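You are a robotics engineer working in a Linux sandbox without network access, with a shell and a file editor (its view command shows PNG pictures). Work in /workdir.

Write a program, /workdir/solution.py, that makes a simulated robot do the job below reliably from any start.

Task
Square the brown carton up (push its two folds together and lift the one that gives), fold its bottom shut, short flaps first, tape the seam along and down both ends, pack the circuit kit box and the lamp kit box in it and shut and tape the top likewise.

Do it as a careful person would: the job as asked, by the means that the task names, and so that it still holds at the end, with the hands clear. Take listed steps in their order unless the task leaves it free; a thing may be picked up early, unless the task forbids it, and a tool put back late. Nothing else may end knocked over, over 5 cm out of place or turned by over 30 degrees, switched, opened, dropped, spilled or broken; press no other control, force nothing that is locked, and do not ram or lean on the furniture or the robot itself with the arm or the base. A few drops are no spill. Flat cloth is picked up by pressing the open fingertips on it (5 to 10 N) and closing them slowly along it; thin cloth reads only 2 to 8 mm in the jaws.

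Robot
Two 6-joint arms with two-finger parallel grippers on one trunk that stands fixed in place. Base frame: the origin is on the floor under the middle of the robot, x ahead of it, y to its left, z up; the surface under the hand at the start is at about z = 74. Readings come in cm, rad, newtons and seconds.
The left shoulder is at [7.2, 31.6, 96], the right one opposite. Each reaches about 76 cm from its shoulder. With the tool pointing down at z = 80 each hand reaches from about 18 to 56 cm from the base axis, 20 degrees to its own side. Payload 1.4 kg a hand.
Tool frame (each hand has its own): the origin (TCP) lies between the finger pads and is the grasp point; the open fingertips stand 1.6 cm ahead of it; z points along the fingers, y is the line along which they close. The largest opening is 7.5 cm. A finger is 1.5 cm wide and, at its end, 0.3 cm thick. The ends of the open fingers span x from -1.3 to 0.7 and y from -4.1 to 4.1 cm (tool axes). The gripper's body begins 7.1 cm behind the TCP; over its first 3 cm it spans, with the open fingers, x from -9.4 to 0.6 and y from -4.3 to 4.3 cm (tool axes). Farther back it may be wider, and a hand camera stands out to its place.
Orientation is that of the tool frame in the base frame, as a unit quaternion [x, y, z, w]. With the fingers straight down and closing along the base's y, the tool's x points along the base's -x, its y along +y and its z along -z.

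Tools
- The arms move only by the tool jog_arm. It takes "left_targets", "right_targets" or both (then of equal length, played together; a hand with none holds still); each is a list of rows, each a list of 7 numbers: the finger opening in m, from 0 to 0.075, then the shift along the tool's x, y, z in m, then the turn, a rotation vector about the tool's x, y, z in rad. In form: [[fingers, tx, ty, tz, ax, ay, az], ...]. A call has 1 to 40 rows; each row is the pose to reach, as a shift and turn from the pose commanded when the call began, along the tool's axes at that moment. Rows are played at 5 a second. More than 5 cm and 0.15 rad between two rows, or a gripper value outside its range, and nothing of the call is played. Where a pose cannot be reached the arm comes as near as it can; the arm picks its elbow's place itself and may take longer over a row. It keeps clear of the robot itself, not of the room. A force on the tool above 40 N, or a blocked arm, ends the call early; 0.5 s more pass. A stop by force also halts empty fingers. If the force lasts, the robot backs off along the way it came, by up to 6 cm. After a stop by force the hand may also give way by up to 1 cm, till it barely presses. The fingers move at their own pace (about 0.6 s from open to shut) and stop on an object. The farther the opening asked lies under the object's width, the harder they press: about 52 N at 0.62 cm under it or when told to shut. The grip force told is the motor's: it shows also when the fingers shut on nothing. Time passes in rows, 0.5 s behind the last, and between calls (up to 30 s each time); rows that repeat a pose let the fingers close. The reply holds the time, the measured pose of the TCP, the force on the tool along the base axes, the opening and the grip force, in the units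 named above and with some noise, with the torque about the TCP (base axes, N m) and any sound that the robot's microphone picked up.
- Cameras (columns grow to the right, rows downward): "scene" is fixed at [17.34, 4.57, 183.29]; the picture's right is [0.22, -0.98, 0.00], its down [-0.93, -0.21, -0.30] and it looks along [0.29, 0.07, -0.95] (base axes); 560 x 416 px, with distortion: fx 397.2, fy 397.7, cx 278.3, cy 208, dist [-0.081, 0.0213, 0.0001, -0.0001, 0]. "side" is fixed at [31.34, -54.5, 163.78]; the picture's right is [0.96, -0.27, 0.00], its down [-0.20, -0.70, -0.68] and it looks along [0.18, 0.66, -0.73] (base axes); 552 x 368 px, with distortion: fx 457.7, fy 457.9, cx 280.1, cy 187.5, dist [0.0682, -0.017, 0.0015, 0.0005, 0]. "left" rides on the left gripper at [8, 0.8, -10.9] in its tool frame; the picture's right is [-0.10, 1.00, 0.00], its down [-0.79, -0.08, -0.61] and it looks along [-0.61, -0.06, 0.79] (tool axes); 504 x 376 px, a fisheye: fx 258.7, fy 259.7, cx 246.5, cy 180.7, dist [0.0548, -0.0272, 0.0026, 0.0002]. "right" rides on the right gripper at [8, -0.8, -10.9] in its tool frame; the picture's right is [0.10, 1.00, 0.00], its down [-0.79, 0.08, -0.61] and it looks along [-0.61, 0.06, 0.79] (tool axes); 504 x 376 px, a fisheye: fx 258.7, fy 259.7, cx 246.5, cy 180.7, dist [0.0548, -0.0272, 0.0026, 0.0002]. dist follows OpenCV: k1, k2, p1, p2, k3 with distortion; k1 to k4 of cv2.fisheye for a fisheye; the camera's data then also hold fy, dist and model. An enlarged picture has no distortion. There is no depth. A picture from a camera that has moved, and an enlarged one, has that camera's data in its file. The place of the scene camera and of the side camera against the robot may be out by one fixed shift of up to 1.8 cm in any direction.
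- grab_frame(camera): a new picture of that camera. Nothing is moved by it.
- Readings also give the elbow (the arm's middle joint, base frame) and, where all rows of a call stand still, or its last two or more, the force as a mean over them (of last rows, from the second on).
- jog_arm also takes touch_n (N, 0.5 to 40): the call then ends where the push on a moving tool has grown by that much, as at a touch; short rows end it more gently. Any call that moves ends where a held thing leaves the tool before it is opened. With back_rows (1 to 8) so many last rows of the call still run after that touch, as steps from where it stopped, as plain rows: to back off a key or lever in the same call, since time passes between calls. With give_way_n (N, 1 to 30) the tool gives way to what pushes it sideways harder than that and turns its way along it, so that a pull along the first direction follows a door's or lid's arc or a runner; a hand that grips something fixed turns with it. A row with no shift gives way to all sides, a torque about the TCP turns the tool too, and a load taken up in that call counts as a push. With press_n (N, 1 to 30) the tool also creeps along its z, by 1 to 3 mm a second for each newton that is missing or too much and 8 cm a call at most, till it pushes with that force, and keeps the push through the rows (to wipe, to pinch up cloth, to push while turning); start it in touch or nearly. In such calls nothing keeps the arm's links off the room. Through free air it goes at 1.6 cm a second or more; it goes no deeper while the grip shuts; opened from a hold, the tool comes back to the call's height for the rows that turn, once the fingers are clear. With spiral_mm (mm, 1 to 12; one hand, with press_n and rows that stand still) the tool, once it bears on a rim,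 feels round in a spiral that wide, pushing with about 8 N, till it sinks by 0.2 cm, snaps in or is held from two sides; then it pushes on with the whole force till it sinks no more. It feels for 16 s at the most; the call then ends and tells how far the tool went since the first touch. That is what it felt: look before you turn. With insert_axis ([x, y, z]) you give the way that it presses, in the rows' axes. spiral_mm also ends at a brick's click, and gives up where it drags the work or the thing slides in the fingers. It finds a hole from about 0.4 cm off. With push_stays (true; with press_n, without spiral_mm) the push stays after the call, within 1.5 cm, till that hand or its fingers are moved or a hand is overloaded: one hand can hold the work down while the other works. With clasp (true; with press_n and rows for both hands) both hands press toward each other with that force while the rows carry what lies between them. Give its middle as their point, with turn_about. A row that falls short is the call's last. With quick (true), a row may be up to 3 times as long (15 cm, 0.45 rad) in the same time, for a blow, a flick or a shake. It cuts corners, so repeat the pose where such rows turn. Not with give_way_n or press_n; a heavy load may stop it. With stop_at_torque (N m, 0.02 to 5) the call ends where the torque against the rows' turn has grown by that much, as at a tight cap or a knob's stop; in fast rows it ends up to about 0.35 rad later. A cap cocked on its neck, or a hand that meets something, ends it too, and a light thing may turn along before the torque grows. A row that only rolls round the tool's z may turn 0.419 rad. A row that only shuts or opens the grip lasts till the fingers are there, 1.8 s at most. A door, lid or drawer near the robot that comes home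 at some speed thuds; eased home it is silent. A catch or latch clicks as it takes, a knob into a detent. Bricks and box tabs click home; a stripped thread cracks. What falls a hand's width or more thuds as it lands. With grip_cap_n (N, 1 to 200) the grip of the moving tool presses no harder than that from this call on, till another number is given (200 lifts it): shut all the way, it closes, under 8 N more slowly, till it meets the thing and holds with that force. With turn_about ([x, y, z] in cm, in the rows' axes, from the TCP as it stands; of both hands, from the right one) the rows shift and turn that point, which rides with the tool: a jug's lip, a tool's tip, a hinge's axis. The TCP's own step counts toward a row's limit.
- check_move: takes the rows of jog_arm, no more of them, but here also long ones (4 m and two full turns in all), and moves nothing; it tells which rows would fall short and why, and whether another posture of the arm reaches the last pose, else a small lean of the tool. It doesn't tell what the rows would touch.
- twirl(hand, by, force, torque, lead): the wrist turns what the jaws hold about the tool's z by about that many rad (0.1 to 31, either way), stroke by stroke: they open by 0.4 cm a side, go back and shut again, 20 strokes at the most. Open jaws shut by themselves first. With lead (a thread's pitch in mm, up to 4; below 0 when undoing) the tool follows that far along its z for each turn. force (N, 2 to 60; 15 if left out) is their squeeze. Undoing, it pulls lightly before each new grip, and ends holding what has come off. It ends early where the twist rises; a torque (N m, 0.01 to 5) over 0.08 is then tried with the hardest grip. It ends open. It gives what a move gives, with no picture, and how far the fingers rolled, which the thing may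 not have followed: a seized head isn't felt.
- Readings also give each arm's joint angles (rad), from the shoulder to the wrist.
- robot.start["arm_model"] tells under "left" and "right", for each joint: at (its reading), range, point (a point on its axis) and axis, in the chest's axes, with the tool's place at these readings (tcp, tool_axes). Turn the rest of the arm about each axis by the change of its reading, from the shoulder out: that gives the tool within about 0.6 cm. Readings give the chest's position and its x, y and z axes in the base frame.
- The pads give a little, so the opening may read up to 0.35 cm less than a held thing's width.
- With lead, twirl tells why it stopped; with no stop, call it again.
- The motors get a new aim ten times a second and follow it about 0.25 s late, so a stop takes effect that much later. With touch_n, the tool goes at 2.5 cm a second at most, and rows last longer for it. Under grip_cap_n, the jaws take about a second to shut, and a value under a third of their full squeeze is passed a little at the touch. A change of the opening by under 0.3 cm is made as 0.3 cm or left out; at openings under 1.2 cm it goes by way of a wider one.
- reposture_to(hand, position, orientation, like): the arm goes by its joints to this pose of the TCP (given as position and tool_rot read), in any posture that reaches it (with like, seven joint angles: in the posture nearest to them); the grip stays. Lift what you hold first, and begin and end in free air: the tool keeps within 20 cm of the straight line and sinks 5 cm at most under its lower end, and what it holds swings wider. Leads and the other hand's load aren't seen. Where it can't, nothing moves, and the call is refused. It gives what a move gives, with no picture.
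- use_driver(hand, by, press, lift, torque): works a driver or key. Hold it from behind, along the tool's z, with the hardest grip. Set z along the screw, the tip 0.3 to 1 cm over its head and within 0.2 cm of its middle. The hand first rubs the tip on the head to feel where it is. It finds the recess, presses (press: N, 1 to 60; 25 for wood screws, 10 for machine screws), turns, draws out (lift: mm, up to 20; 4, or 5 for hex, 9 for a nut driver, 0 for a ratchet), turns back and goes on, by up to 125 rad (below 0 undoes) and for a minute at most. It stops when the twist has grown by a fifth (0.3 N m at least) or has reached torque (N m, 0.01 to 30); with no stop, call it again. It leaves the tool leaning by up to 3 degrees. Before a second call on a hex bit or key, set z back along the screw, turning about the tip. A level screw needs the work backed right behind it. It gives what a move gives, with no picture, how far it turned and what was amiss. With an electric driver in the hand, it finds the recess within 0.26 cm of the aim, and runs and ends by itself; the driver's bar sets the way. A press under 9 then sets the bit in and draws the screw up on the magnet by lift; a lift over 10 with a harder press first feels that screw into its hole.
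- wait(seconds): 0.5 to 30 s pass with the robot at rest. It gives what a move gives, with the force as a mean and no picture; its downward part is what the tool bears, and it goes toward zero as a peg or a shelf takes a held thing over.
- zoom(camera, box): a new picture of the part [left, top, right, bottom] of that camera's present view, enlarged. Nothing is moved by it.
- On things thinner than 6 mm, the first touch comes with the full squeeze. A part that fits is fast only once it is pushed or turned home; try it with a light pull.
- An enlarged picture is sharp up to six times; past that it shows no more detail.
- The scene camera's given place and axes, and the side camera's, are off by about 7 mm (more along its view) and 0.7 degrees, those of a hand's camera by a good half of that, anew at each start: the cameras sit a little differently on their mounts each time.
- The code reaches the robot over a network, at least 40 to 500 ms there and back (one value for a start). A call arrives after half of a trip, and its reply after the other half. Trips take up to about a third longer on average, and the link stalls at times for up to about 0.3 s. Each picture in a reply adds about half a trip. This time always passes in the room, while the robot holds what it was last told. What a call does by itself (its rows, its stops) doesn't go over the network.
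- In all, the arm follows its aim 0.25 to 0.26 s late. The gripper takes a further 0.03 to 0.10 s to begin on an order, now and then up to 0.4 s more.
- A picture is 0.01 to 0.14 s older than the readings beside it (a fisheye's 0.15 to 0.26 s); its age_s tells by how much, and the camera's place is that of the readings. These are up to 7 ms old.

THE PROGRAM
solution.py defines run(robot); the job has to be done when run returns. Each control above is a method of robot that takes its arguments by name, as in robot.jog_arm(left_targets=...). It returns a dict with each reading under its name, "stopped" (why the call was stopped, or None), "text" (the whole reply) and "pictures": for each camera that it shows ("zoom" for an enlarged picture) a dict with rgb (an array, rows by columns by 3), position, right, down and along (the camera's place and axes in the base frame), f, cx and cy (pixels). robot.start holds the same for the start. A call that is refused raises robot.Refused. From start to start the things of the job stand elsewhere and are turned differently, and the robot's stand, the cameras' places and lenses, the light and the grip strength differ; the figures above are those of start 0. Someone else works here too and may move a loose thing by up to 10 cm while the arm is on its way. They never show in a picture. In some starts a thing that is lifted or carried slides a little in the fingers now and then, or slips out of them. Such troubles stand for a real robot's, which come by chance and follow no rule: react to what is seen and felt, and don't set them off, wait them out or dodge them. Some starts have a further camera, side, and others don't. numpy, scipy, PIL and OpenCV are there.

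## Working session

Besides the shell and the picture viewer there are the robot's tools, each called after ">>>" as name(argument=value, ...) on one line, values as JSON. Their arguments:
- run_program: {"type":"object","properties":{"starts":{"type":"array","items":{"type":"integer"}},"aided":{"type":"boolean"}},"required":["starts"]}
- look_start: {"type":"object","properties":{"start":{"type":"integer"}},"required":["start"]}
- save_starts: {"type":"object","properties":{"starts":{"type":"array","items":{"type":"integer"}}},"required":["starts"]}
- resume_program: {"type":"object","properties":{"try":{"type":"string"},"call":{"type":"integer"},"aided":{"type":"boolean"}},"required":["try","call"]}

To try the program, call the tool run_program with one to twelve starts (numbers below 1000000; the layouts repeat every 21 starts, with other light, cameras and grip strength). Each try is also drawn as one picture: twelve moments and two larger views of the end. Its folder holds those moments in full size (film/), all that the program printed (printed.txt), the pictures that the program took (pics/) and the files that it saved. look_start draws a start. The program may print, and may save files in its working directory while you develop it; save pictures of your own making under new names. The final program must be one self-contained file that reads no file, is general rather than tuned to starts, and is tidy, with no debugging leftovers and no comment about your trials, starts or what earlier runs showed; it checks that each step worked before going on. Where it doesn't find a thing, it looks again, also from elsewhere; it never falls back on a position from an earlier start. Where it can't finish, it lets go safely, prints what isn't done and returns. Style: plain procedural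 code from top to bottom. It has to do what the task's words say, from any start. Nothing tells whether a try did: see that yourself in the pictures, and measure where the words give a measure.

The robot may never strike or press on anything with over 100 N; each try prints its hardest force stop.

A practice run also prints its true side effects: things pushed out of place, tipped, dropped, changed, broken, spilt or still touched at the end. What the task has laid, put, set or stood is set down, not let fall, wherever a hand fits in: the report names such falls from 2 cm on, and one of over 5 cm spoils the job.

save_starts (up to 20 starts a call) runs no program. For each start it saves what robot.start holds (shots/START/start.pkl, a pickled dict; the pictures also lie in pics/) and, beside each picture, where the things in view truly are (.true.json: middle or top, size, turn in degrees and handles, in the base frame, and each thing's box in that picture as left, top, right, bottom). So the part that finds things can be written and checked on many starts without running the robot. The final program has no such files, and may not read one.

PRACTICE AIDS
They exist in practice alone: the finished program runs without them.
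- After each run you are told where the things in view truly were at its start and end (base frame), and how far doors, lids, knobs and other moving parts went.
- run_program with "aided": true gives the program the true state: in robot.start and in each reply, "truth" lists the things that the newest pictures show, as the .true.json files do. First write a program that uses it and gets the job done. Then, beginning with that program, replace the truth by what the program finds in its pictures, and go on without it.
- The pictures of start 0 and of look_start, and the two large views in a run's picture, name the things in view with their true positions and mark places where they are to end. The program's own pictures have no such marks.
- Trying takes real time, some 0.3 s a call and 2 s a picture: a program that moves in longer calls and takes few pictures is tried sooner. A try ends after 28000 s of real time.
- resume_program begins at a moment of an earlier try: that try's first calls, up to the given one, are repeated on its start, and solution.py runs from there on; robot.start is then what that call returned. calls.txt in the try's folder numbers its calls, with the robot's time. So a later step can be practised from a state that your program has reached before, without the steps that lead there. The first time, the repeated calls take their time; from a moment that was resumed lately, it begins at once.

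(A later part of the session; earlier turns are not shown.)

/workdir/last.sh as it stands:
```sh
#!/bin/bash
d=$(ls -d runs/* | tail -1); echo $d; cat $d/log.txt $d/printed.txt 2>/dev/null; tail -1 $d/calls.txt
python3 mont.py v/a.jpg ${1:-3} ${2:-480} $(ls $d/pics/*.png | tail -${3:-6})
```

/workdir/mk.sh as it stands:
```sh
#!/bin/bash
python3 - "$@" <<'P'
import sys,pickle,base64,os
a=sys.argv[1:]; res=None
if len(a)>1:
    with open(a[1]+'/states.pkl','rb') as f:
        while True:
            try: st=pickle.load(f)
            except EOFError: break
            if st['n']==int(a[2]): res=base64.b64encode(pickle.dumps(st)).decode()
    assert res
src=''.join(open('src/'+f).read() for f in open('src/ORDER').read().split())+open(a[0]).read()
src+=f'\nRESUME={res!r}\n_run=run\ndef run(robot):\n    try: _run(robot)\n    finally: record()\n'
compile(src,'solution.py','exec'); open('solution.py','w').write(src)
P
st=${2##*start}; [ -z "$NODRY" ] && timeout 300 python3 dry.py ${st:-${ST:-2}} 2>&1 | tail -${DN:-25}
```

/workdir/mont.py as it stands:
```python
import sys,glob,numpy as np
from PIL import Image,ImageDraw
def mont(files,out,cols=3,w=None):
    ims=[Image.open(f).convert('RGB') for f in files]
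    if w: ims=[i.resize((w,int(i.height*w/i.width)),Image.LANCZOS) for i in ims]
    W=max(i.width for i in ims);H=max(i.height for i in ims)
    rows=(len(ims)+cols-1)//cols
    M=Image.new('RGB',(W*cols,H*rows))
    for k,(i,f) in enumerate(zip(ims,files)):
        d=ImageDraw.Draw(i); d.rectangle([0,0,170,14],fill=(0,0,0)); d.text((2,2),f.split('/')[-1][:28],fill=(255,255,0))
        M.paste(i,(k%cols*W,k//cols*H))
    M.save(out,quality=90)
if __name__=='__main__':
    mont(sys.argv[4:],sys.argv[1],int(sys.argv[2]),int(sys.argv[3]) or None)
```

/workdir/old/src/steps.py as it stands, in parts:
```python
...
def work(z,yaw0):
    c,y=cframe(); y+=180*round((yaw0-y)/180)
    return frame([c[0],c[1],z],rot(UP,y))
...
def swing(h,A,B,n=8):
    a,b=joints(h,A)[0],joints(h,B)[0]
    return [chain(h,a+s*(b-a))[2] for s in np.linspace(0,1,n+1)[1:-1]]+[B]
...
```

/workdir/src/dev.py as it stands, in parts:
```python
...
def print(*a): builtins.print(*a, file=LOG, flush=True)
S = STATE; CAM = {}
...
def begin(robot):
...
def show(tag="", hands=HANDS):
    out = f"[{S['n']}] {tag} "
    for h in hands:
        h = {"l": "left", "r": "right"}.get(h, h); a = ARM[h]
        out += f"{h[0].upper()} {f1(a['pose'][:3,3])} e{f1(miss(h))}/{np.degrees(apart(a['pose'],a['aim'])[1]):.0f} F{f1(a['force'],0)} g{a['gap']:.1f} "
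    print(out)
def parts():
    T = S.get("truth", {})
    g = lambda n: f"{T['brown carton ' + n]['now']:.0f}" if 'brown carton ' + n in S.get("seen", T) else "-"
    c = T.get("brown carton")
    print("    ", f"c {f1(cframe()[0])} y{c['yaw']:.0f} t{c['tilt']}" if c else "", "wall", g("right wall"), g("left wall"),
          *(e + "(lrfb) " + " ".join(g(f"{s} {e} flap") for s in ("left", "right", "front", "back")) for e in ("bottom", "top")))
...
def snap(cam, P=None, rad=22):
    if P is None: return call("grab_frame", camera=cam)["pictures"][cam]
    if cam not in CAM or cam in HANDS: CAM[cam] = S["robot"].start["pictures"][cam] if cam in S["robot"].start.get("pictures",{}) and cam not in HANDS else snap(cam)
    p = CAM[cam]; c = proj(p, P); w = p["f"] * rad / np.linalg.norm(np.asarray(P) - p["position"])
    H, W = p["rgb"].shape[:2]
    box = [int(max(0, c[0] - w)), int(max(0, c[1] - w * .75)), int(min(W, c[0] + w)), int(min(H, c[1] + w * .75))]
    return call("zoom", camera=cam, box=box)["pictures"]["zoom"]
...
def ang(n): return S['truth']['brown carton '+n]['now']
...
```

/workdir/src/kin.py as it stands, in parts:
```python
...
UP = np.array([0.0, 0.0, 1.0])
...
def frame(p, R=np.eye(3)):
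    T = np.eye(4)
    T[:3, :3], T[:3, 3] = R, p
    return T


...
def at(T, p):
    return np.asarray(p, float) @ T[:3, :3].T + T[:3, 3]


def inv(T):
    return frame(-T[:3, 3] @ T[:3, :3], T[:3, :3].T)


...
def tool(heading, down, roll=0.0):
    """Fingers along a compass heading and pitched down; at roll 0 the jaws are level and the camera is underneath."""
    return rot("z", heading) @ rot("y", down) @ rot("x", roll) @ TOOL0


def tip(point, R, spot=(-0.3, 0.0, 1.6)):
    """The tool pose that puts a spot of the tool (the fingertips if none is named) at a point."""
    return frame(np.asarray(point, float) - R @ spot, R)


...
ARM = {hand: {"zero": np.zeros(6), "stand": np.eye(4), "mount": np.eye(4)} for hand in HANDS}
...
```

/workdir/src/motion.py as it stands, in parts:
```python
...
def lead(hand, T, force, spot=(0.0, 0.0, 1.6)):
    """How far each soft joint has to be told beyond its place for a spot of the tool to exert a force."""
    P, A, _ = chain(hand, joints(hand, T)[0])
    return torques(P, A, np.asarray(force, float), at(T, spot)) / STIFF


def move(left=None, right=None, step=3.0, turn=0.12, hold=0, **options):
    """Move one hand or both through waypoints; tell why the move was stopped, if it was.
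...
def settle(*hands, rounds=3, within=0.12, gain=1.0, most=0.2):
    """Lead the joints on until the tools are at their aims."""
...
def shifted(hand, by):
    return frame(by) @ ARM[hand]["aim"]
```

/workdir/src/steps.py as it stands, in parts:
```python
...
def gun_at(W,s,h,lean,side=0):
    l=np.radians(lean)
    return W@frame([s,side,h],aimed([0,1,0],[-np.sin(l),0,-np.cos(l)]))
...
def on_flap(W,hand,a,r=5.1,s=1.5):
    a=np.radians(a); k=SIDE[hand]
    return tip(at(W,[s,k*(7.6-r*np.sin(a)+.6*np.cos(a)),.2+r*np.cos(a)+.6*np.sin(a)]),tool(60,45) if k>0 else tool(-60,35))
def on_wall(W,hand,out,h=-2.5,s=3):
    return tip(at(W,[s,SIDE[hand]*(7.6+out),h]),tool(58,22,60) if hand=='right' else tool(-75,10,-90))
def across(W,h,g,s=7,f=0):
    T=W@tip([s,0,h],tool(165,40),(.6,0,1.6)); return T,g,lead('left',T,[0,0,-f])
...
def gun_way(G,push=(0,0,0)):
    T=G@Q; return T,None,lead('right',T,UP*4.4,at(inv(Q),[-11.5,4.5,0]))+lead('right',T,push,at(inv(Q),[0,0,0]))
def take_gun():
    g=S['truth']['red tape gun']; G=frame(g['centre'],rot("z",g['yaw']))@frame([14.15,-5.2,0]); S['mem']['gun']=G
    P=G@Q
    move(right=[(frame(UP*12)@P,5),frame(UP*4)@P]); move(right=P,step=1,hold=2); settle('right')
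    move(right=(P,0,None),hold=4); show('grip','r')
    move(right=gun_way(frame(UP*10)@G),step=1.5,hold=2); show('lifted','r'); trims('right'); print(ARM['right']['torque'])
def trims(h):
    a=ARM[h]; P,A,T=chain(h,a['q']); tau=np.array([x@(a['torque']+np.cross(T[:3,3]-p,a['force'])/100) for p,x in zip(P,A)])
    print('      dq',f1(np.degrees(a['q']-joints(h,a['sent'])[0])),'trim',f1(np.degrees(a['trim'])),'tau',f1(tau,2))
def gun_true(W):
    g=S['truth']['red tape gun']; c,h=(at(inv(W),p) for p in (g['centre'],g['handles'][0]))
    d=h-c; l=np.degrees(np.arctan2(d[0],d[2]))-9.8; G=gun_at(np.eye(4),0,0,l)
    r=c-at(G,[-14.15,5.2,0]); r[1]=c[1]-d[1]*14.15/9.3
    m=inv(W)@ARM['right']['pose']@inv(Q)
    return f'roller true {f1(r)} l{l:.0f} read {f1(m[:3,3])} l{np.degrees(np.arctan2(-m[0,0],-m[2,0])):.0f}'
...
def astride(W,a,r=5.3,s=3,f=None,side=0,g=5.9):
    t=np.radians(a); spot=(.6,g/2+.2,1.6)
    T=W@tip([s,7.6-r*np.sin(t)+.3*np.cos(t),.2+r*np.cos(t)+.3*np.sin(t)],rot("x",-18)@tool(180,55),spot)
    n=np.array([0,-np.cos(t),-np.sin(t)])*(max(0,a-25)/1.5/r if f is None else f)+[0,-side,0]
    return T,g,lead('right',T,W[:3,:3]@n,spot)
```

View /workdir/runs/042_start2/film.png

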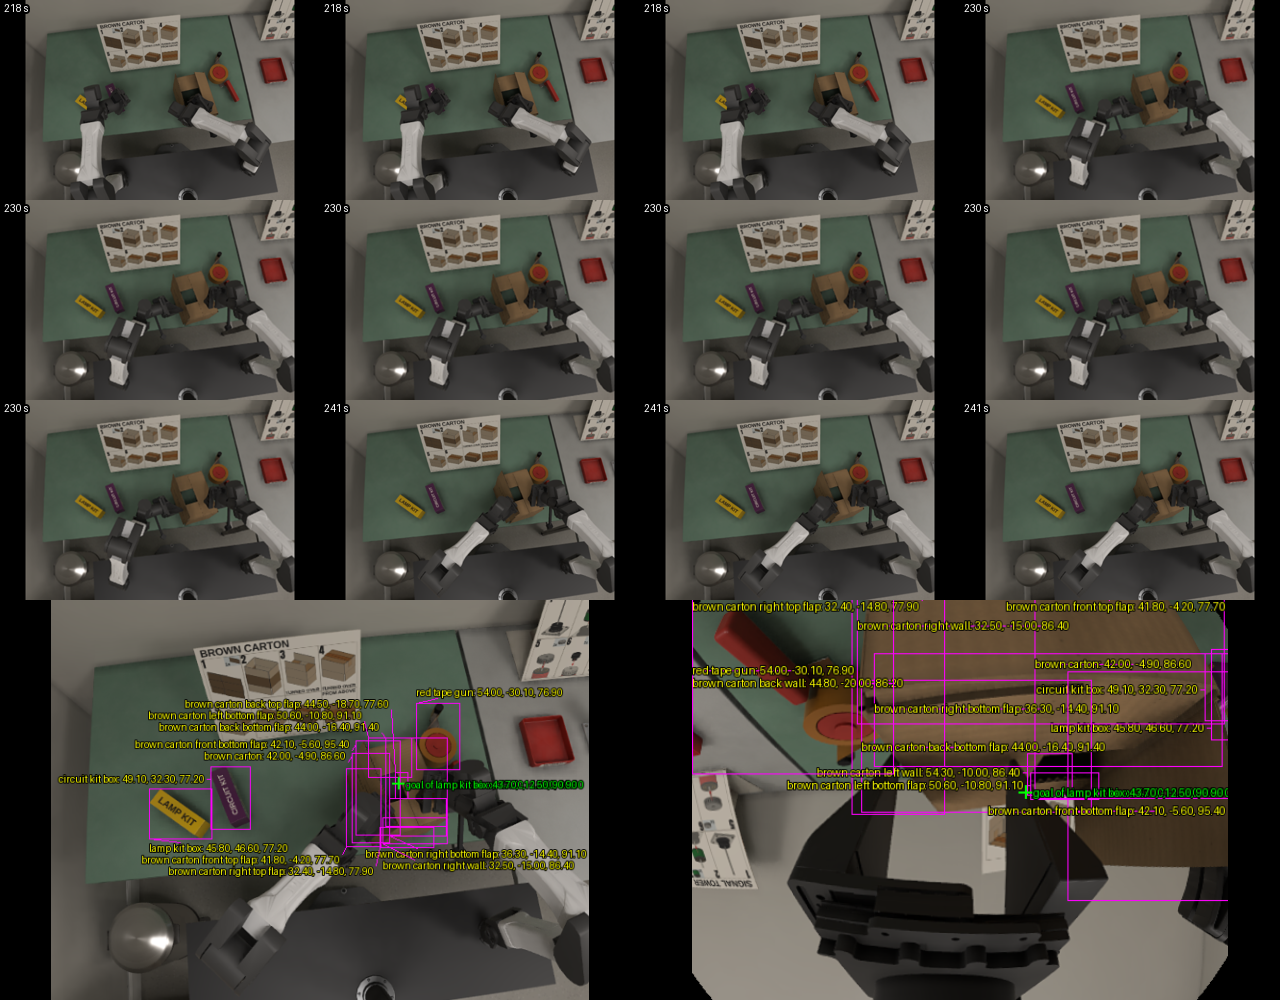

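```bash
cd /workdir
cat >> src/steps.py <<'E'
def poke(W,a,r=6.0,s=3):
    t=np.radians(a)
    return tip(at(W,[s,-(7.6-r*np.sin(t)+.5*np.cos(t)),.2+r*np.cos(t)+.5*np.sin(t)]),tool(-62,12+max(a,0)*.35))
E
cat > e29.py <<'E'
def run(robot):
    begin(robot); W=work(91.8,189); S['mem']['W']=W
    move(left=[on_wall(W,'left',3,-1.5),poke(W,-25),poke(W,-10)],hold=1); settle('left'); show('start'); parts()
    for a,side in ((10,4),(25,4),(40,3),(55,2),(70,1),(88,0)):
        T=poke(W,a,6-a/150)
        move(left=(T,0,None),right=astride(W,90,f=12,side=side),step=.8,hold=1); settle('left',rounds=2,within=.3); show('push'); parts(); trims('left')
    if min(ang('front bottom flap'),ang('back bottom flap'))<75 and 'seen' in S and S['last']['text']: return
    move(left=[on_flap(W,'left',a) for a in (70,50,30)]+[across(W,9,7.5),across(W,6,7.5)],right=[astride(W,a,f=0) for a in (70,50,30)]+[on_wall(W,'right',5,8),on_wall(W,'right',10,8)],hold=1); show('over'); parts()
    W=work(91.8,189); S['mem']['W']=W; settle('left')
    move(left=[across(W,3.8,7.5),across(W,2.2,5.6,f=8),across(W,.5,4.8,f=14)],step=.8,hold=2); show('landed','l'); parts(); trims('left')
    settle('left',rounds=1); show('held','l'); parts(); trims('left'); snap('scene',W[:3,3],18)
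    if min(ang('front bottom flap'),ang('back bottom flap'))<75 and S['last']['text']: return
    take_gun()
    W=work(92.3,189); S['mem']['W']=W
    move(right=[gun_way(T@inv(Q)) for T in swing('right',ARM['right']['aim'],gun_at(W,-15,4,40,8)@Q)]+[gun_way(gun_at(W,-15,0,34)),gun_way(gun_at(W,-14.5,-2,25))],hold=2); show('ready'); trims('right')
    snap('scene',at(W,[-10,0,6]),22); print(gun_true(W)); parts(); snap('side',at(W,[-12,0,0]),12); snap('right')
E
./mk.sh e29.py runs/042_start2 117
```

```text
dry ok, calls to 136
```

>>> resume_program(try="runs/042_start2", call=117, aided=true)

```text
start 2: the program ran to its end; ended at 287 s after 36 calls; force stops 0; side effects: carton back bottom is still touched; carton front bottom is still touched; tape gun is still touched; picture: runs/043_start2/film.png
truly, at the start (base frame, cm): brown carton middle [48.0, 4.7, 74.2], turned -104.0 degrees; circuit kit box middle [49.1, 32.3, 77.2], turned 18.0 degrees; brown carton inside top [43.6, 5.8, 81.8], turned -104.0 degrees; lamp kit box middle [45.8, 46.6, 77.2], turned -130.0 degrees; red tape gun middle [54.0, -29.7, 76.9], turned 16.0 degrees; brown carton right bottom flap middle [35.2, -11.1, 74.4], turned to -0.0 degrees (shut 90.0, open 0.0); brown carton right wall middle [43.4, -13.2, 74.4], turned to 2.0 degrees (shut 90.0, open 0.0); brown carton back bottom flap middle [35.7, -7.6, 75.1], turned to 0.0 degrees (shut 90.0, open 0.0); brown carton back wall middle [44.3, -9.8, 75.1], turned to 178.0 degrees (shut 90.0, open 0.0); brown carton back top flap middle [52.9, -12.0, 75.1], turned to 0.0 degrees (shut 90.0, open 0.0); scrap tray middle [56.5, -63.0, 75.5], turned -90.0 degrees
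truly, at the end (base frame, cm): brown carton middle [42.3, -1.7, 86.6], turned -170.0 degrees; circuit kit box middle [49.1, 32.3, 77.2], turned 18.0 degrees; brown carton inside top [43.7, -9.2, 91.1], turned -170.0 degrees; lamp kit box middle [45.8, 46.6, 77.2], turned -130.0 degrees; brown carton right bottom flap middle [36.3, -10.6, 91.4], turned to 89.4 degrees (shut 90.0, open 0.0); brown carton right wall middle [32.6, -11.3, 86.6], turned to 88.7 degrees (shut 90.0, open 0.0); red tape gun middle [55.3, -6.3, 104.0], turned 12.0 degrees; brown carton back bottom flap middle [44.1, -13.1, 92.1], turned to 84.2 degrees (shut 90.0, open 0.0); brown carton front bottom flap middle [43.0, -5.4, 92.0], turned to 85.9 degrees (shut 90.0, open 0.0); brown carton back wall middle [44.8, -16.8, 86.6], turned to 91.3 degrees (shut 90.0, open 0.0); brown carton right top flap middle [32.6, -11.2, 78.1], turned to 0.0 degrees (shut 90.0, open 0.0); brown carton left bottom flap middle [50.8, -7.8, 91.4], turned to 89.5 degrees (shut 90.0, open 0.0); brown carton front top flap middle [42.3, -1.7, 77.8], turned to 0.8 degrees (shut 90.0, open 0.0); brown carton left wall middle [54.6, -7.2, 86.6], turned to 88.7 degrees (shut 90.0, open 0.0); brown carton left top flap middle [54.6, -7.2, 78.2], turned to 0.0 degrees (shut 90.0, open 0.0); carton leaflet middle [76.5, 13.9, 87.3], turned -89.0 degrees
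truly, parts that move: brown carton right bottom flap turns from 90 (shut) to 0 (open) degrees: -0 at the start, -0 to 90 on the way, 89.4 at the end; brown carton right wall turns from 90 (shut) to 0 (open) degrees: 2 at the start, 2 to 88.7 on the way, 88.7 at the end; brown carton back bottom flap turns from 90 (shut) to 0 (open) degrees: 0 at the start, 0 to 90.3 on the way, 84.2 at the end; brown carton back wall turns from 90 (shut) to 0 (open) degrees: 178 at the start, 91.3 to 178 on the way, 91.3 at the end; brown carton back top flap turns from 90 (shut) to 0 (open) degrees: 0 at the start, -0.8 to 1.7 on the way, 0.4 at the end; brown carton front bottom flap turns from 90 (shut) to 0 (open) degrees: -1.4 at the start, -1.4 to 86 on the way, 85.9 at the end; brown carton left bottom flap turns from 90 (shut) to 0 (open) degrees: 80.3 at the start, 80.3 to 90 on the way, 89.5 at the end; brown carton left wall turns from 90 (shut) to 0 (open) degrees: 88.1 at the start, 87.4 to 88.7 on the way, 88.7 at the end
```

```bash
cd /workdir; ./last.sh 2 600 4 2>&1 | grep -v '^ *File\|^    [a-zW~]'
```

```text
runs/043_start2
[120] start L 36.8,0.3,97.8 e-0.0,0.0,-0.0/1 F-1,2,-3 g0.0 R 39.7,-16.5,92.3 e0.4,-0.3,-0.6/2 F1,-0,7 g6.0 
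     c 42.4,-9.5,86.6 y-168 t90 wall 87 87 bottom(lrfb) 90 90 -1 90 top(lrfb) 0 0 0 1
[122] push L 37.4,-1.9,98.2 e0.1,-0.1,0.1/0 F-5,7,2 g0.0 R 40.2,-15.9,92.2 e-0.1,-0.0,-0.7/1 F-5,-4,9 g6.0 
     c 42.6,-9.1,86.6 y-168 t90 wall 88 88 bottom(lrfb) 90 90 9 90 top(lrfb) 0 0 2 -1
      dq 0.8,-0.8,0.1,-1.0,-1.2,-1.0 trim -0.9,0.8,-0.6,1.5,1.6,1.3 tau 0.61,-0.98,1.10,0.47,-0.12,-0.03
[125] push L 37.6,-3.1,97.6 e0.0,0.2,-0.2/1 F-2,6,4 g0.0 R 40.2,-16.0,92.2 e-0.0,-0.1,-0.7/1 F-4,-5,11 g6.0 
     c 42.6,-9.2,86.6 y-168 t90 wall 88 88 bottom(lrfb) 90 90 20 90 top(lrfb) 0 0 1 -0
      dq 1.1,-1.0,0.5,1.2,0.9,-0.0 trim -1.1,1.0,-0.5,-0.5,-0.7,0.4 tau 1.25,-1.71,-0.11,0.10,0.25,0.07
[127] push L 37.9,-4.7,97.3 e0.1,-0.2,0.1/0 F-5,8,3 g0.0 R 40.3,-16.2,92.2 e0.0,-0.3,-0.7/1 F-2,-6,12 g6.0 
     c 42.7,-9.4,86.6 y-168 t90 wall 88 88 bottom(lrfb) 90 90 36 90 top(lrfb) 0 0 -1 2
      dq 1.0,-1.1,0.8,-1.1,0.5,-0.4 trim -1.0,1.2,-1.1,0.8,-0.7,0.4 tau 0.83,-1.23,1.26,0.91,0.05,-0.02
[130] push L 38.2,-5.8,96.4 e0.1,-0.2,0.2/1 F-0,6,5 g0.0 R 40.3,-16.2,92.2 e0.1,-0.3,-0.7/1 F-5,-5,11 g6.0 
     c 42.8,-9.4,86.6 y-168 t90 wall 88 88 bottom(lrfb) 90 90 51 90 top(lrfb) 0 0 -1 2
      dq 1.0,-1.2,-0.0,-1.2,-0.3,0.1 trim -1.1,1.4,-0.3,0.8,0.1,0.2 tau 1.69,-2.26,-0.90,-0.12,0.37,0.07
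[133] push L 38.4,-6.5,95.3 e0.1,-0.2,0.2/1 F-1,3,3 g0.0 R 40.3,-16.2,92.2 e0.1,-0.3,-0.7/2 F-4,-4,9 g6.0 
     c 42.7,-9.3,86.6 y-168 t90 wall 88 88 bottom(lrfb) 90 90 67 90 top(lrfb) 0 0 -0 1
      dq 0.8,-1.1,0.3,-3.6,-0.2,-0.1 trim -0.9,1.1,-0.5,3.2,0.4,0.1 tau 0.38,-1.39,-0.48,-0.04,0.00,-0.01
[136] push L 38.5,-6.9,93.7 e0.1,-0.2,0.1/1 F3,-0,6 g0.0 R 40.3,-16.1,92.2 e0.1,-0.2,-0.7/1 F-4,-2,8 g6.0 
     c 42.7,-9.2,86.6 y-168 t90 wall 88 88 bottom(lrfb) 90 90 86 90 top(lrfb) 0 0 1 0
      dq 0.8,-1.2,0.1,-5.2,-0.8,0.4 trim -0.9,1.3,-0.2,4.7,1.0,-0.3 tau 0.93,-2.96,-2.95,-1.36,0.16,0.15
[137] over L 34.7,-10.5,99.7 e0.0,0.4,0.4/1 F1,-2,2 g7.5 R 42.3,-28.7,100.0 e0.3,-0.2,-0.3/1 F-4,4,-1 g6.0 
     c 43.5,-9.1,86.6 y-169 t90 wall 88 88 bottom(lrfb) 88 88 46 53 top(lrfb) 0 0 1 -0
[140] landed L 35.7,-10.4,93.8 e-0.2,-0.0,0.0/2 F0,-2,9 g4.8 
     c 43.5,-9.2,86.6 y-170 t90 wall 89 89 bottom(lrfb) 90 89 86 84 top(lrfb) 0 0 1 0
      dq 0.5,-1.9,0.6,-3.2,2.1,-0.0 trim 0.0,0.8,0.9,1.9,-4.4,0.0 tau -0.32,-4.34,-3.53,-1.18,0.60,-0.11
[141] held L 35.8,-10.8,93.8 e-0.1,-0.4,-0.0/1 F-1,5,6 g4.8 
     c 43.5,-9.2,86.6 y-170 t90 wall 89 89 bottom(lrfb) 90 89 86 84 top(lrfb) 0 0 1 0
      dq 0.5,-2.0,0.8,-4.2,1.1,0.1 trim -0.5,1.9,-0.6,3.2,-2.1,0.0 tau 1.11,-3.00,-1.07,0.33,0.86,0.15
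[148] grip R 49.7,-33.3,77.1 e0.3,-0.1,0.2/1 F6,0,0 g2.2 
[149] lifted R 49.0,-33.1,86.2 e-0.4,0.1,-0.7/2 F1,-1,-8 g2.2 
      dq 0.3,1.3,-0.2,2.3,-1.3,-0.2 trim 0.0,-0.2,-0.3,-1.0,0.9,0.1 tau -0.19,3.47,2.46,0.70,-0.42,-0.11
[-0.2   0.27  0.03]
[150] ready L 35.8,-10.8,93.8 e-0.0,-0.4,-0.0/1 F-1,2,7 g4.8 R 52.8,-7.3,109.3 e-0.1,0.3,-0.2/1 F-10,0,-8 g2.2 
      dq 0.4,1.0,-0.8,1.7,-2.8,0.2 trim 0.0,-0.3,-0.3,-0.5,2.6,-0.3 tau 2.63,2.55,3.09,1.75,-0.50,-0.48
roller true -13.3,-1.0,-3.3 l25 read -14.2,-0.3,-2.3 l24
     c 43.5,-9.2,86.6 y-170 t90 wall 89 89 bottom(lrfb) 90 89 86 84 top(lrfb) 0 0 1 0
153 286.4 s grab_frame
```

View /workdir/v/a.jpg

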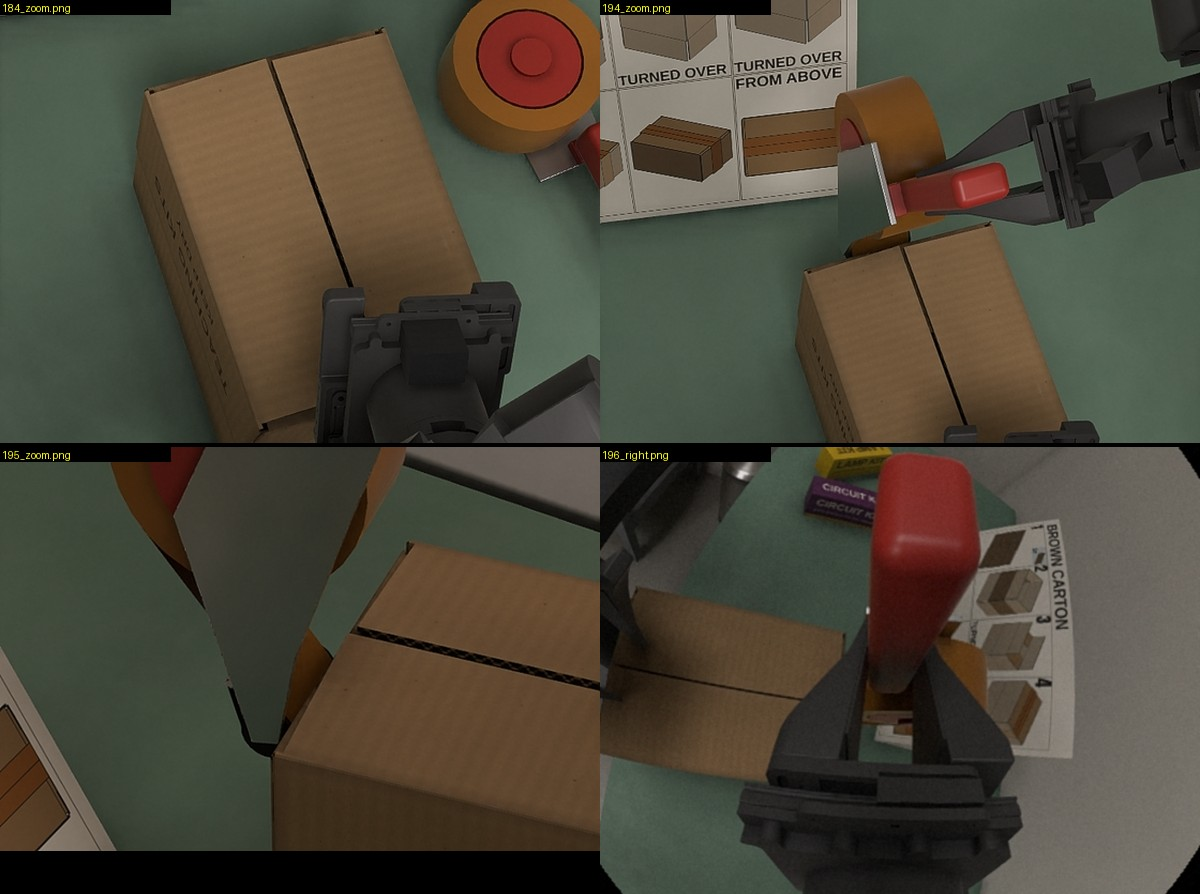

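```bash
cd /workdir
cat > e30.py <<'E'
def run(robot):
    begin(robot); W=work(92.3,189); S['mem']['W']=W
    W=W@frame([-.9,.7,1.0])
    u=W[:3,0]
    def look(tag,cam='side',s=-11,rad=12):
        snap(cam,at(W,[s,0,-1]),rad); show(tag); print('     ',gun_true(S['mem']['W'])); parts(); print('     ',S['last']['text'][-150:].replace('\n',' ') if 'ound' in S['last']['text'] else '')
    move(right=gun_way(gun_at(W,-13.5,-4.5,20)),step=1,hold=1); settle('right',rounds=2)
    for s in (-12.6,-12.0,-11.4):
        move(right=(gun_at(W,s,-4.5,20)@Q,None,None),step=.3,hold=2); show('in'); parts()
    look('on wall')
    move(right=[(gun_at(W,-11.4,h,l)@Q,None,None) for h,l in ((-3,24),(-1.5,30),(-.3,35))],step=.4,hold=1); look('up')
    move(right=[(gun_at(W,s,h,l)@Q,None,None) for s,h,l in ((-11,.6,38),(-10.2,.9,40),(-8,.9,42))],step=.4,hold=1); look('top')
    move(right=[(gun_at(W,s,h,l)@Q,None,None) for s,h,l in ((-3,.9,42),)],step=.5,hold=1); look('top',s=-7); snap('scene',at(W,[-7,0,0]),14)
E
./mk.sh e30.py runs/043_start2 150
```

```text
!! [150] right margin -0.3 clear 20.2 [ 7. 57. 20. 88. 55. 82.]
!! [151] right margin -0.3 clear 20.2 [ 7. 57. 20. 88. 55. 82.]
!! [152] right margin 1.7 clear 20.3 [ 7. 54. 27. 85. 55. 82.]
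!! [153] right margin 5.2 clear 21.6 [ 7. 49. 37. 81. 55. 82.]
!! [160] hands 2.2
dry ok, calls to 163
```

>>> resume_program(try="runs/043_start2", call=150, aided=true)

```text
start 2: the program ran to its end; ended at 306 s after 14 calls; force stops 0; side effects: carton back bottom is still touched; carton front bottom is still touched; tape gun is still touched; picture: runs/044_start2/film.png
truly, at the start (base frame, cm): brown carton middle [48.0, 4.7, 74.2], turned -104.0 degrees; circuit kit box middle [49.1, 32.3, 77.2], turned 18.0 degrees; brown carton inside top [43.6, 5.8, 81.8], turned -104.0 degrees; lamp kit box middle [45.8, 46.6, 77.2], turned -130.0 degrees; red tape gun middle [54.0, -29.7, 76.9], turned 16.0 degrees; brown carton right bottom flap middle [35.2, -11.1, 74.4], turned to -0.0 degrees (shut 90.0, open 0.0); brown carton right wall middle [43.4, -13.2, 74.4], turned to 2.0 degrees (shut 90.0, open 0.0); brown carton back bottom flap middle [35.7, -7.6, 75.1], turned to 0.0 degrees (shut 90.0, open 0.0); brown carton back wall middle [44.3, -9.8, 75.1], turned to 178.0 degrees (shut 90.0, open 0.0); brown carton back top flap middle [52.9, -12.0, 75.1], turned to 0.0 degrees (shut 90.0, open 0.0); scrap tray middle [56.5, -63.0, 75.5], turned -90.0 degrees
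truly, at the end (base frame, cm): brown carton middle [40.5, -2.0, 86.6], turned -169.0 degrees; circuit kit box middle [49.1, 32.3, 77.2], turned 18.0 degrees; brown carton inside top [41.9, -9.5, 91.1], turned -169.0 degrees; lamp kit box middle [45.8, 46.6, 77.2], turned -130.0 degrees; brown carton right bottom flap middle [34.6, -10.9, 91.3], turned to 89.6 degrees (shut 90.0, open 0.0); brown carton right wall middle [30.8, -11.6, 86.6], turned to 89.5 degrees (shut 90.0, open 0.0); brown carton front bottom flap middle [41.2, -5.7, 91.8], turned to 88.3 degrees (shut 90.0, open 0.0); brown carton back bottom flap middle [42.5, -13.4, 91.8], turned to 88.1 degrees (shut 90.0, open 0.0); red tape gun middle [42.9, -9.1, 106.8], turned 12.0 degrees; brown carton back wall middle [43.2, -17.1, 86.6], turned to 90.5 degrees (shut 90.0, open 0.0); brown carton left bottom flap middle [49.1, -8.2, 91.3], turned to 89.6 degrees (shut 90.0, open 0.0); brown carton right top flap middle [30.8, -11.6, 78.2], turned to -0.0 degrees (shut 90.0, open 0.0); brown carton front top flap middle [40.5, -2.0, 77.8], turned to 0.4 degrees (shut 90.0, open 0.0); brown carton left wall middle [52.8, -7.5, 86.6], turned to 89.5 degrees (shut 90.0, open 0.0); brown carton left top flap middle [52.8, -7.5, 78.2], turned to 0.0 degrees (shut 90.0, open 0.0)
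truly, parts that move: brown carton right bottom flap turns from 90 (shut) to 0 (open) degrees: -0 at the start, -0 to 90 on the way, 89.6 at the end; brown carton right wall turns from 90 (shut) to 0 (open) degrees: 2 at the start, 2 to 89.5 on the way, 89.5 at the end; brown carton back bottom flap turns from 90 (shut) to 0 (open) degrees: 0 at the start, 0 to 90.3 on the way, 88.1 at the end; brown carton back wall turns from 90 (shut) to 0 (open) degrees: 178 at the start, 90.5 to 178 on the way, 90.5 at the end; brown carton back top flap turns from 90 (shut) to 0 (open) degrees: 0 at the start, -0.8 to 1.7 on the way, 0.7 at the end; brown carton front bottom flap turns from 90 (shut) to 0 (open) degrees: -1.4 at the start, -1.4 to 90.3 on the way, 88.3 at the end; brown carton left bottom flap turns from 90 (shut) to 0 (open) degrees: 80.3 at the start, 80.3 to 90 on the way, 89.6 at the end; brown carton left wall turns from 90 (shut) to 0 (open) degrees: 88.1 at the start, 87.4 to 89.5 on the way, 89.5 at the end
```

```bash
cd /workdir; ./last.sh 3 500 5 2>&1 | grep -v '^ *File\|^    [a-zW~]'
```

```text
runs/044_start2
!! [150] right margin -0.3 clear 20.2 [ 7. 57. 20. 88. 55. 82.]
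!! [151] right margin -0.3 clear 20.2 [ 7. 57. 20. 88. 55. 82.]
!! [152] right margin -0.3 clear 20.2 [ 7. 57. 20. 88. 55. 82.]
!! [153] right margin 1.7 clear 20.3 [ 7. 54. 27. 85. 55. 82.]
[154] in L 35.8,-10.7,93.8 e-0.1,-0.3,-0.0/1 F-0,1,8 g4.8 R 53.8,-8.3,107.4 e0.0,-0.1,-0.9/2 F1,1,-7 g2.2 
     c 43.4,-9.2,86.6 y-169 t90 wall 89 89 bottom(lrfb) 90 90 86 85 top(lrfb) 0 0 1 0
!! [154] right margin 5.2 clear 21.6 [ 7. 49. 37. 81. 55. 82.]
[155] in L 35.8,-10.7,93.8 e-0.1,-0.3,-0.0/1 F0,1,8 g4.8 R 53.3,-8.5,107.7 e0.1,-0.2,-0.7/2 F13,1,-1 g2.2 
     c 43.3,-9.2,86.7 y-169 t90 wall 89 89 bottom(lrfb) 90 90 86 85 top(lrfb) 0 0 1 0
[156] in L 35.8,-10.7,93.8 e-0.1,-0.3,-0.0/1 F-1,1,7 g4.8 R 52.8,-8.5,107.7 e0.3,-0.1,-0.7/4 F13,1,-1 g2.2 
     c 43.2,-9.2,86.8 y-169 t90 wall 89 89 bottom(lrfb) 90 90 86 85 top(lrfb) 0 0 1 0
[157] on wall L 35.8,-10.7,93.8 e-0.1,-0.3,-0.0/1 F-1,1,7 g4.8 R 52.8,-8.5,107.7 e0.3,-0.1,-0.7/4 F13,1,-1 g2.2 
      roller true -13.0,0.2,-5.0 l24 read -13.7,1.1,-3.9 l24
     c 43.2,-9.2,86.8 y-169 t90 wall 89 89 bottom(lrfb) 90 90 86 85 top(lrfb) 0 0 1 0
      
[159] up L 35.8,-10.7,93.8 e-0.1,-0.3,-0.0/1 F-1,-0,7 g4.8 R 47.2,-9.6,109.7 e-0.5,-0.3,-1.4/2 F10,-0,-2 g2.2 
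      roller true -11.5,0.6,-1.4 l37 read -12.2,1.4,-0.4 l36
     c 42.2,-9.4,87.6 y-169 t90 wall 89 89 bottom(lrfb) 90 90 89 87 top(lrfb) 0 0 1 0
      
[161] top L 35.6,-10.7,93.7 e-0.2,-0.3,-0.1/1 F-3,0,8 g4.8 R 42.0,-10.4,110.0 e-0.2,-0.2,-1.1/7 F12,1,-2 g2.2 
      roller true -10.4,0.8,1.5 l50 read -10.5,1.6,2.1 l49
     c 41.9,-9.5,87.8 y-169 t90 wall 89 89 bottom(lrfb) 90 90 90 88 top(lrfb) 0 0 0 1
      
!! [161] hands 1.2
[163] top L 35.6,-10.5,93.5 e-0.2,-0.1,-0.3/1 F-2,5,5 g4.8 R 38.8,-10.6,110.2 e1.5,0.4,-0.9/4 F4,-1,-0 g2.2 
      roller true -6.2,-0.7,1.1 l47 read -6.4,0.4,1.6 l45
     c 41.9,-9.6,86.6 y-169 t90 wall 90 90 bottom(lrfb) 90 90 88 88 top(lrfb) 0 -0 0 1
      
164 306.1 s zoom
```

View /workdir/v/a.jpg

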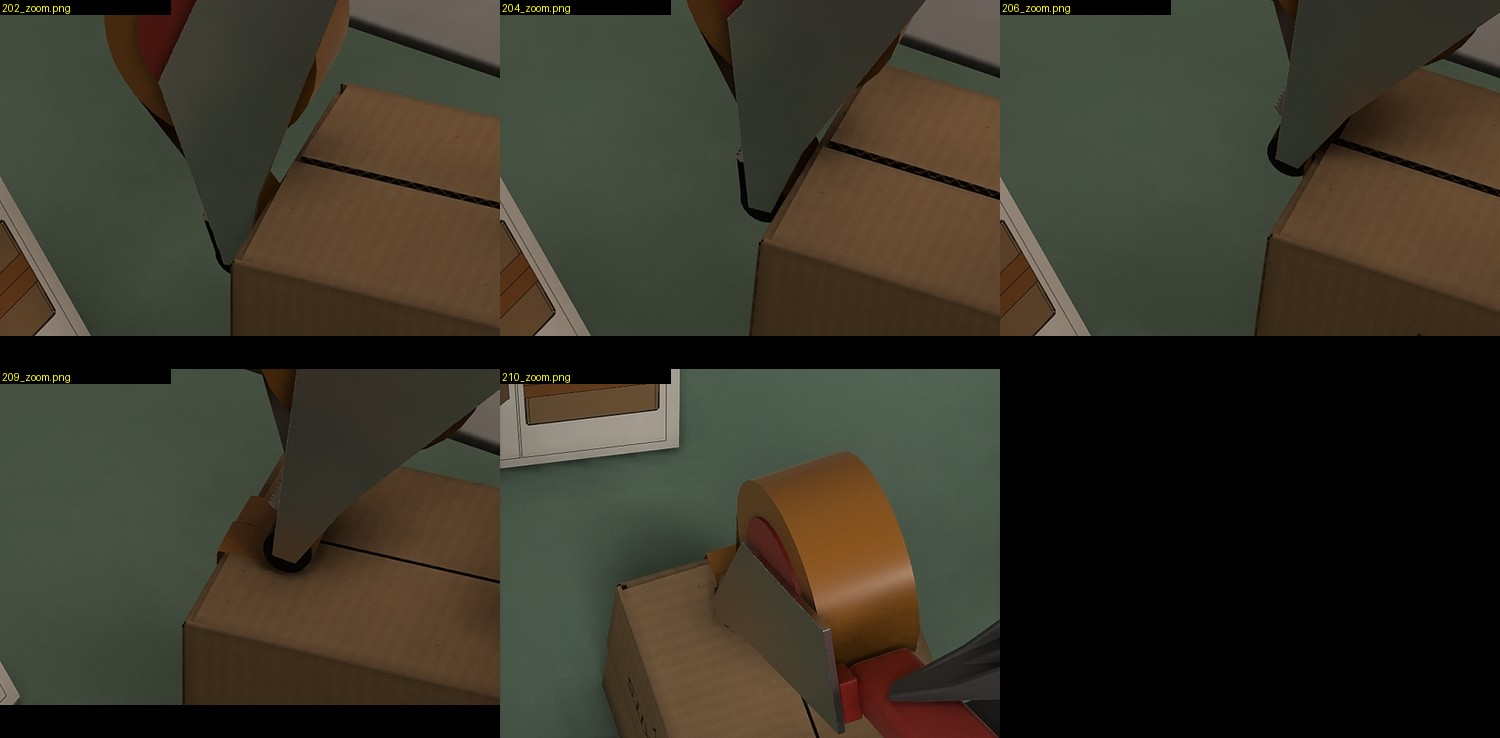

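```bash
cd /workdir
cat > e31.py <<'E'
def run(robot):
    begin(robot); W=work(91.9,189); S['mem']['W']=W
    V=W@frame([-.2,1.0,.6]); n=W[:3,:3]
    def look(tag,cam='side',s=-11,rad=12):
        if cam: snap(cam,at(W,[s,0,-1]),rad)
        show(tag); print('     ',gun_true(work(91.9,189))); parts(); trims('right'); print('     ',S['last']['text'][-150:].replace('\n',' ') if 'ound' in S['last']['text'] else '')
    press=n@[3,0,-9]
    move(right=gun_way(gun_at(V,-6.5,1.2,42),press),step=.5,hold=1)
    park=tip(at(W,[2,-20,10]),tool(-60,45))
    move(left=[shifted('left',n@[2,-3,3]),shifted('left',n@[2,-14,7])]); look('left off',None)
    move(left=swing('left',ARM['left']['aim'],park,3))
    for s in (0,6,10):
        move(right=gun_way(gun_at(V,s,1.2,45),press),step=.6,hold=1); look('top',None)
    W=work(91.9,189);V=W@frame([-.2,1.0,.6])
    T=tip(at(W,[-4,0,0]),tool(-50,50))
    move(left=[(frame(UP*5)@T,3),(frame(UP*1.5)@T,3)]); move(left=(T,3,lead('left',T,-UP*16)),step=.6,hold=1); look('held','scene',3,18)
    move(right=[gun_way(gun_at(V,11+1.2*np.sin(t),1.2*np.cos(t),l),n@[-5*np.sin(t),0,-5*np.cos(t)-2]) for t,l in ((0,48),(.8,50),(1.57,52))],step=.4,hold=1); look('corner',None)
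    move(right=gun_way(gun_at(V,12.2,-4.5,52),n@[-5,0,-3]),step=.4,hold=1); look('down','side',11)
    for l in (40,30,20):
        G=gun_at(V,0,0,l); b=at(G,[-1.2,2.5,0])-G[:3,3]
        G[:3,3]=at(V,[11.4,-3.8,0][::1][:1]+[0,-3.0])-b
        move(right=gun_way(G,n@[0,0,-4]),step=.4,turn=.06,hold=1); look('tilt','side',11)
E
./mk.sh e31.py runs/044_start2 163
```

```text
!! [163] hands 1.3
!! [164] hands 2.8
dry ok, calls to 181
```

>>> resume_program(try="runs/044_start2", call=163, aided=true)

```text
start 2: the program ran to its end; ended at 346 s after 18 calls; force stops 0; side effects: carton front bottom is still touched; tape gun is still touched; picture: runs/045_start2/film.png
truly, at the start (base frame, cm): brown carton middle [48.0, 4.7, 74.2], turned -104.0 degrees; circuit kit box middle [49.1, 32.3, 77.2], turned 18.0 degrees; brown carton inside top [43.6, 5.8, 81.8], turned -104.0 degrees; lamp kit box middle [45.8, 46.6, 77.2], turned -130.0 degrees; red tape gun middle [54.0, -29.7, 76.9], turned 16.0 degrees; brown carton right bottom flap middle [35.2, -11.1, 74.4], turned to -0.0 degrees (shut 90.0, open 0.0); brown carton right wall middle [43.4, -13.2, 74.4], turned to 2.0 degrees (shut 90.0, open 0.0); brown carton back bottom flap middle [35.7, -7.6, 75.1], turned to 0.0 degrees (shut 90.0, open 0.0); brown carton back wall middle [44.3, -9.8, 75.1], turned to 178.0 degrees (shut 90.0, open 0.0); brown carton back top flap middle [52.9, -12.0, 75.1], turned to 0.0 degrees (shut 90.0, open 0.0); scrap tray middle [56.5, -63.0, 75.5], turned -90.0 degrees
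truly, at the end (base frame, cm): brown carton middle [40.7, -2.8, 86.6], turned -169.0 degrees; circuit kit box middle [49.1, 32.3, 77.2], turned 18.0 degrees; brown carton inside top [42.1, -10.3, 91.1], turned -169.0 degrees; lamp kit box middle [45.8, 46.6, 77.2], turned -130.0 degrees; brown carton front bottom flap middle [41.4, -6.5, 91.6], turned to 90.3 degrees (shut 90.0, open 0.0); brown carton left bottom flap middle [49.3, -9.0, 91.3], turned to 90.0 degrees (shut 90.0, open 0.0); brown carton back bottom flap middle [42.7, -14.2, 91.7], turned to 89.9 degrees (shut 90.0, open 0.0); red tape gun middle [31.0, -10.0, 107.2], turned 29.0 degrees; brown carton right bottom flap middle [34.8, -11.7, 91.3], turned to 90.0 degrees (shut 90.0, open 0.0); brown carton back wall middle [43.4, -17.9, 86.6], turned to 90.6 degrees (shut 90.0, open 0.0); brown carton right wall middle [31.0, -12.4, 86.6], turned to 89.4 degrees (shut 90.0, open 0.0); brown carton front top flap middle [40.6, -2.4, 77.7], turned to -5.8 degrees (shut 90.0, open 0.0); brown carton left top flap middle [53.0, -8.3, 78.1], turned to 0.0 degrees (shut 90.0, open 0.0); brown carton right top flap middle [31.0, -12.4, 78.1], turned to -0.0 degrees (shut 90.0, open 0.0); carton leaflet middle [76.5, 13.9, 87.3], turned -89.0 degrees
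truly, parts that move: brown carton right bottom flap turns from 90 (shut) to 0 (open) degrees: -0 at the start, -0 to 90 on the way, 90 at the end; brown carton right wall turns from 90 (shut) to 0 (open) degrees: 2 at the start, 2 to 89.5 on the way, 89.4 at the end; brown carton back bottom flap turns from 90 (shut) to 0 (open) degrees: 0 at the start, 0 to 90 on the way, 89.9 at the end; brown carton back wall turns from 90 (shut) to 0 (open) degrees: 178 at the start, 90.5 to 178 on the way, 90.6 at the end; brown carton back top flap turns from 90 (shut) to 0 (open) degrees: 0 at the start, 0 to 7.4 on the way, 6.9 at the end; brown carton front bottom flap turns from 90 (shut) to 0 (open) degrees: 85.9 at the start, 85.8 to 90.3 on the way, 90.3 at the end; brown carton right top flap turns from 90 (shut) to 0 (open) degrees: 0 at the start, 0 to 0 on the way, -0 at the end; brown carton left bottom flap turns from 90 (shut) to 0 (open) degrees: 89.5 at the start, 89.5 to 90 on the way, 90 at the end
```

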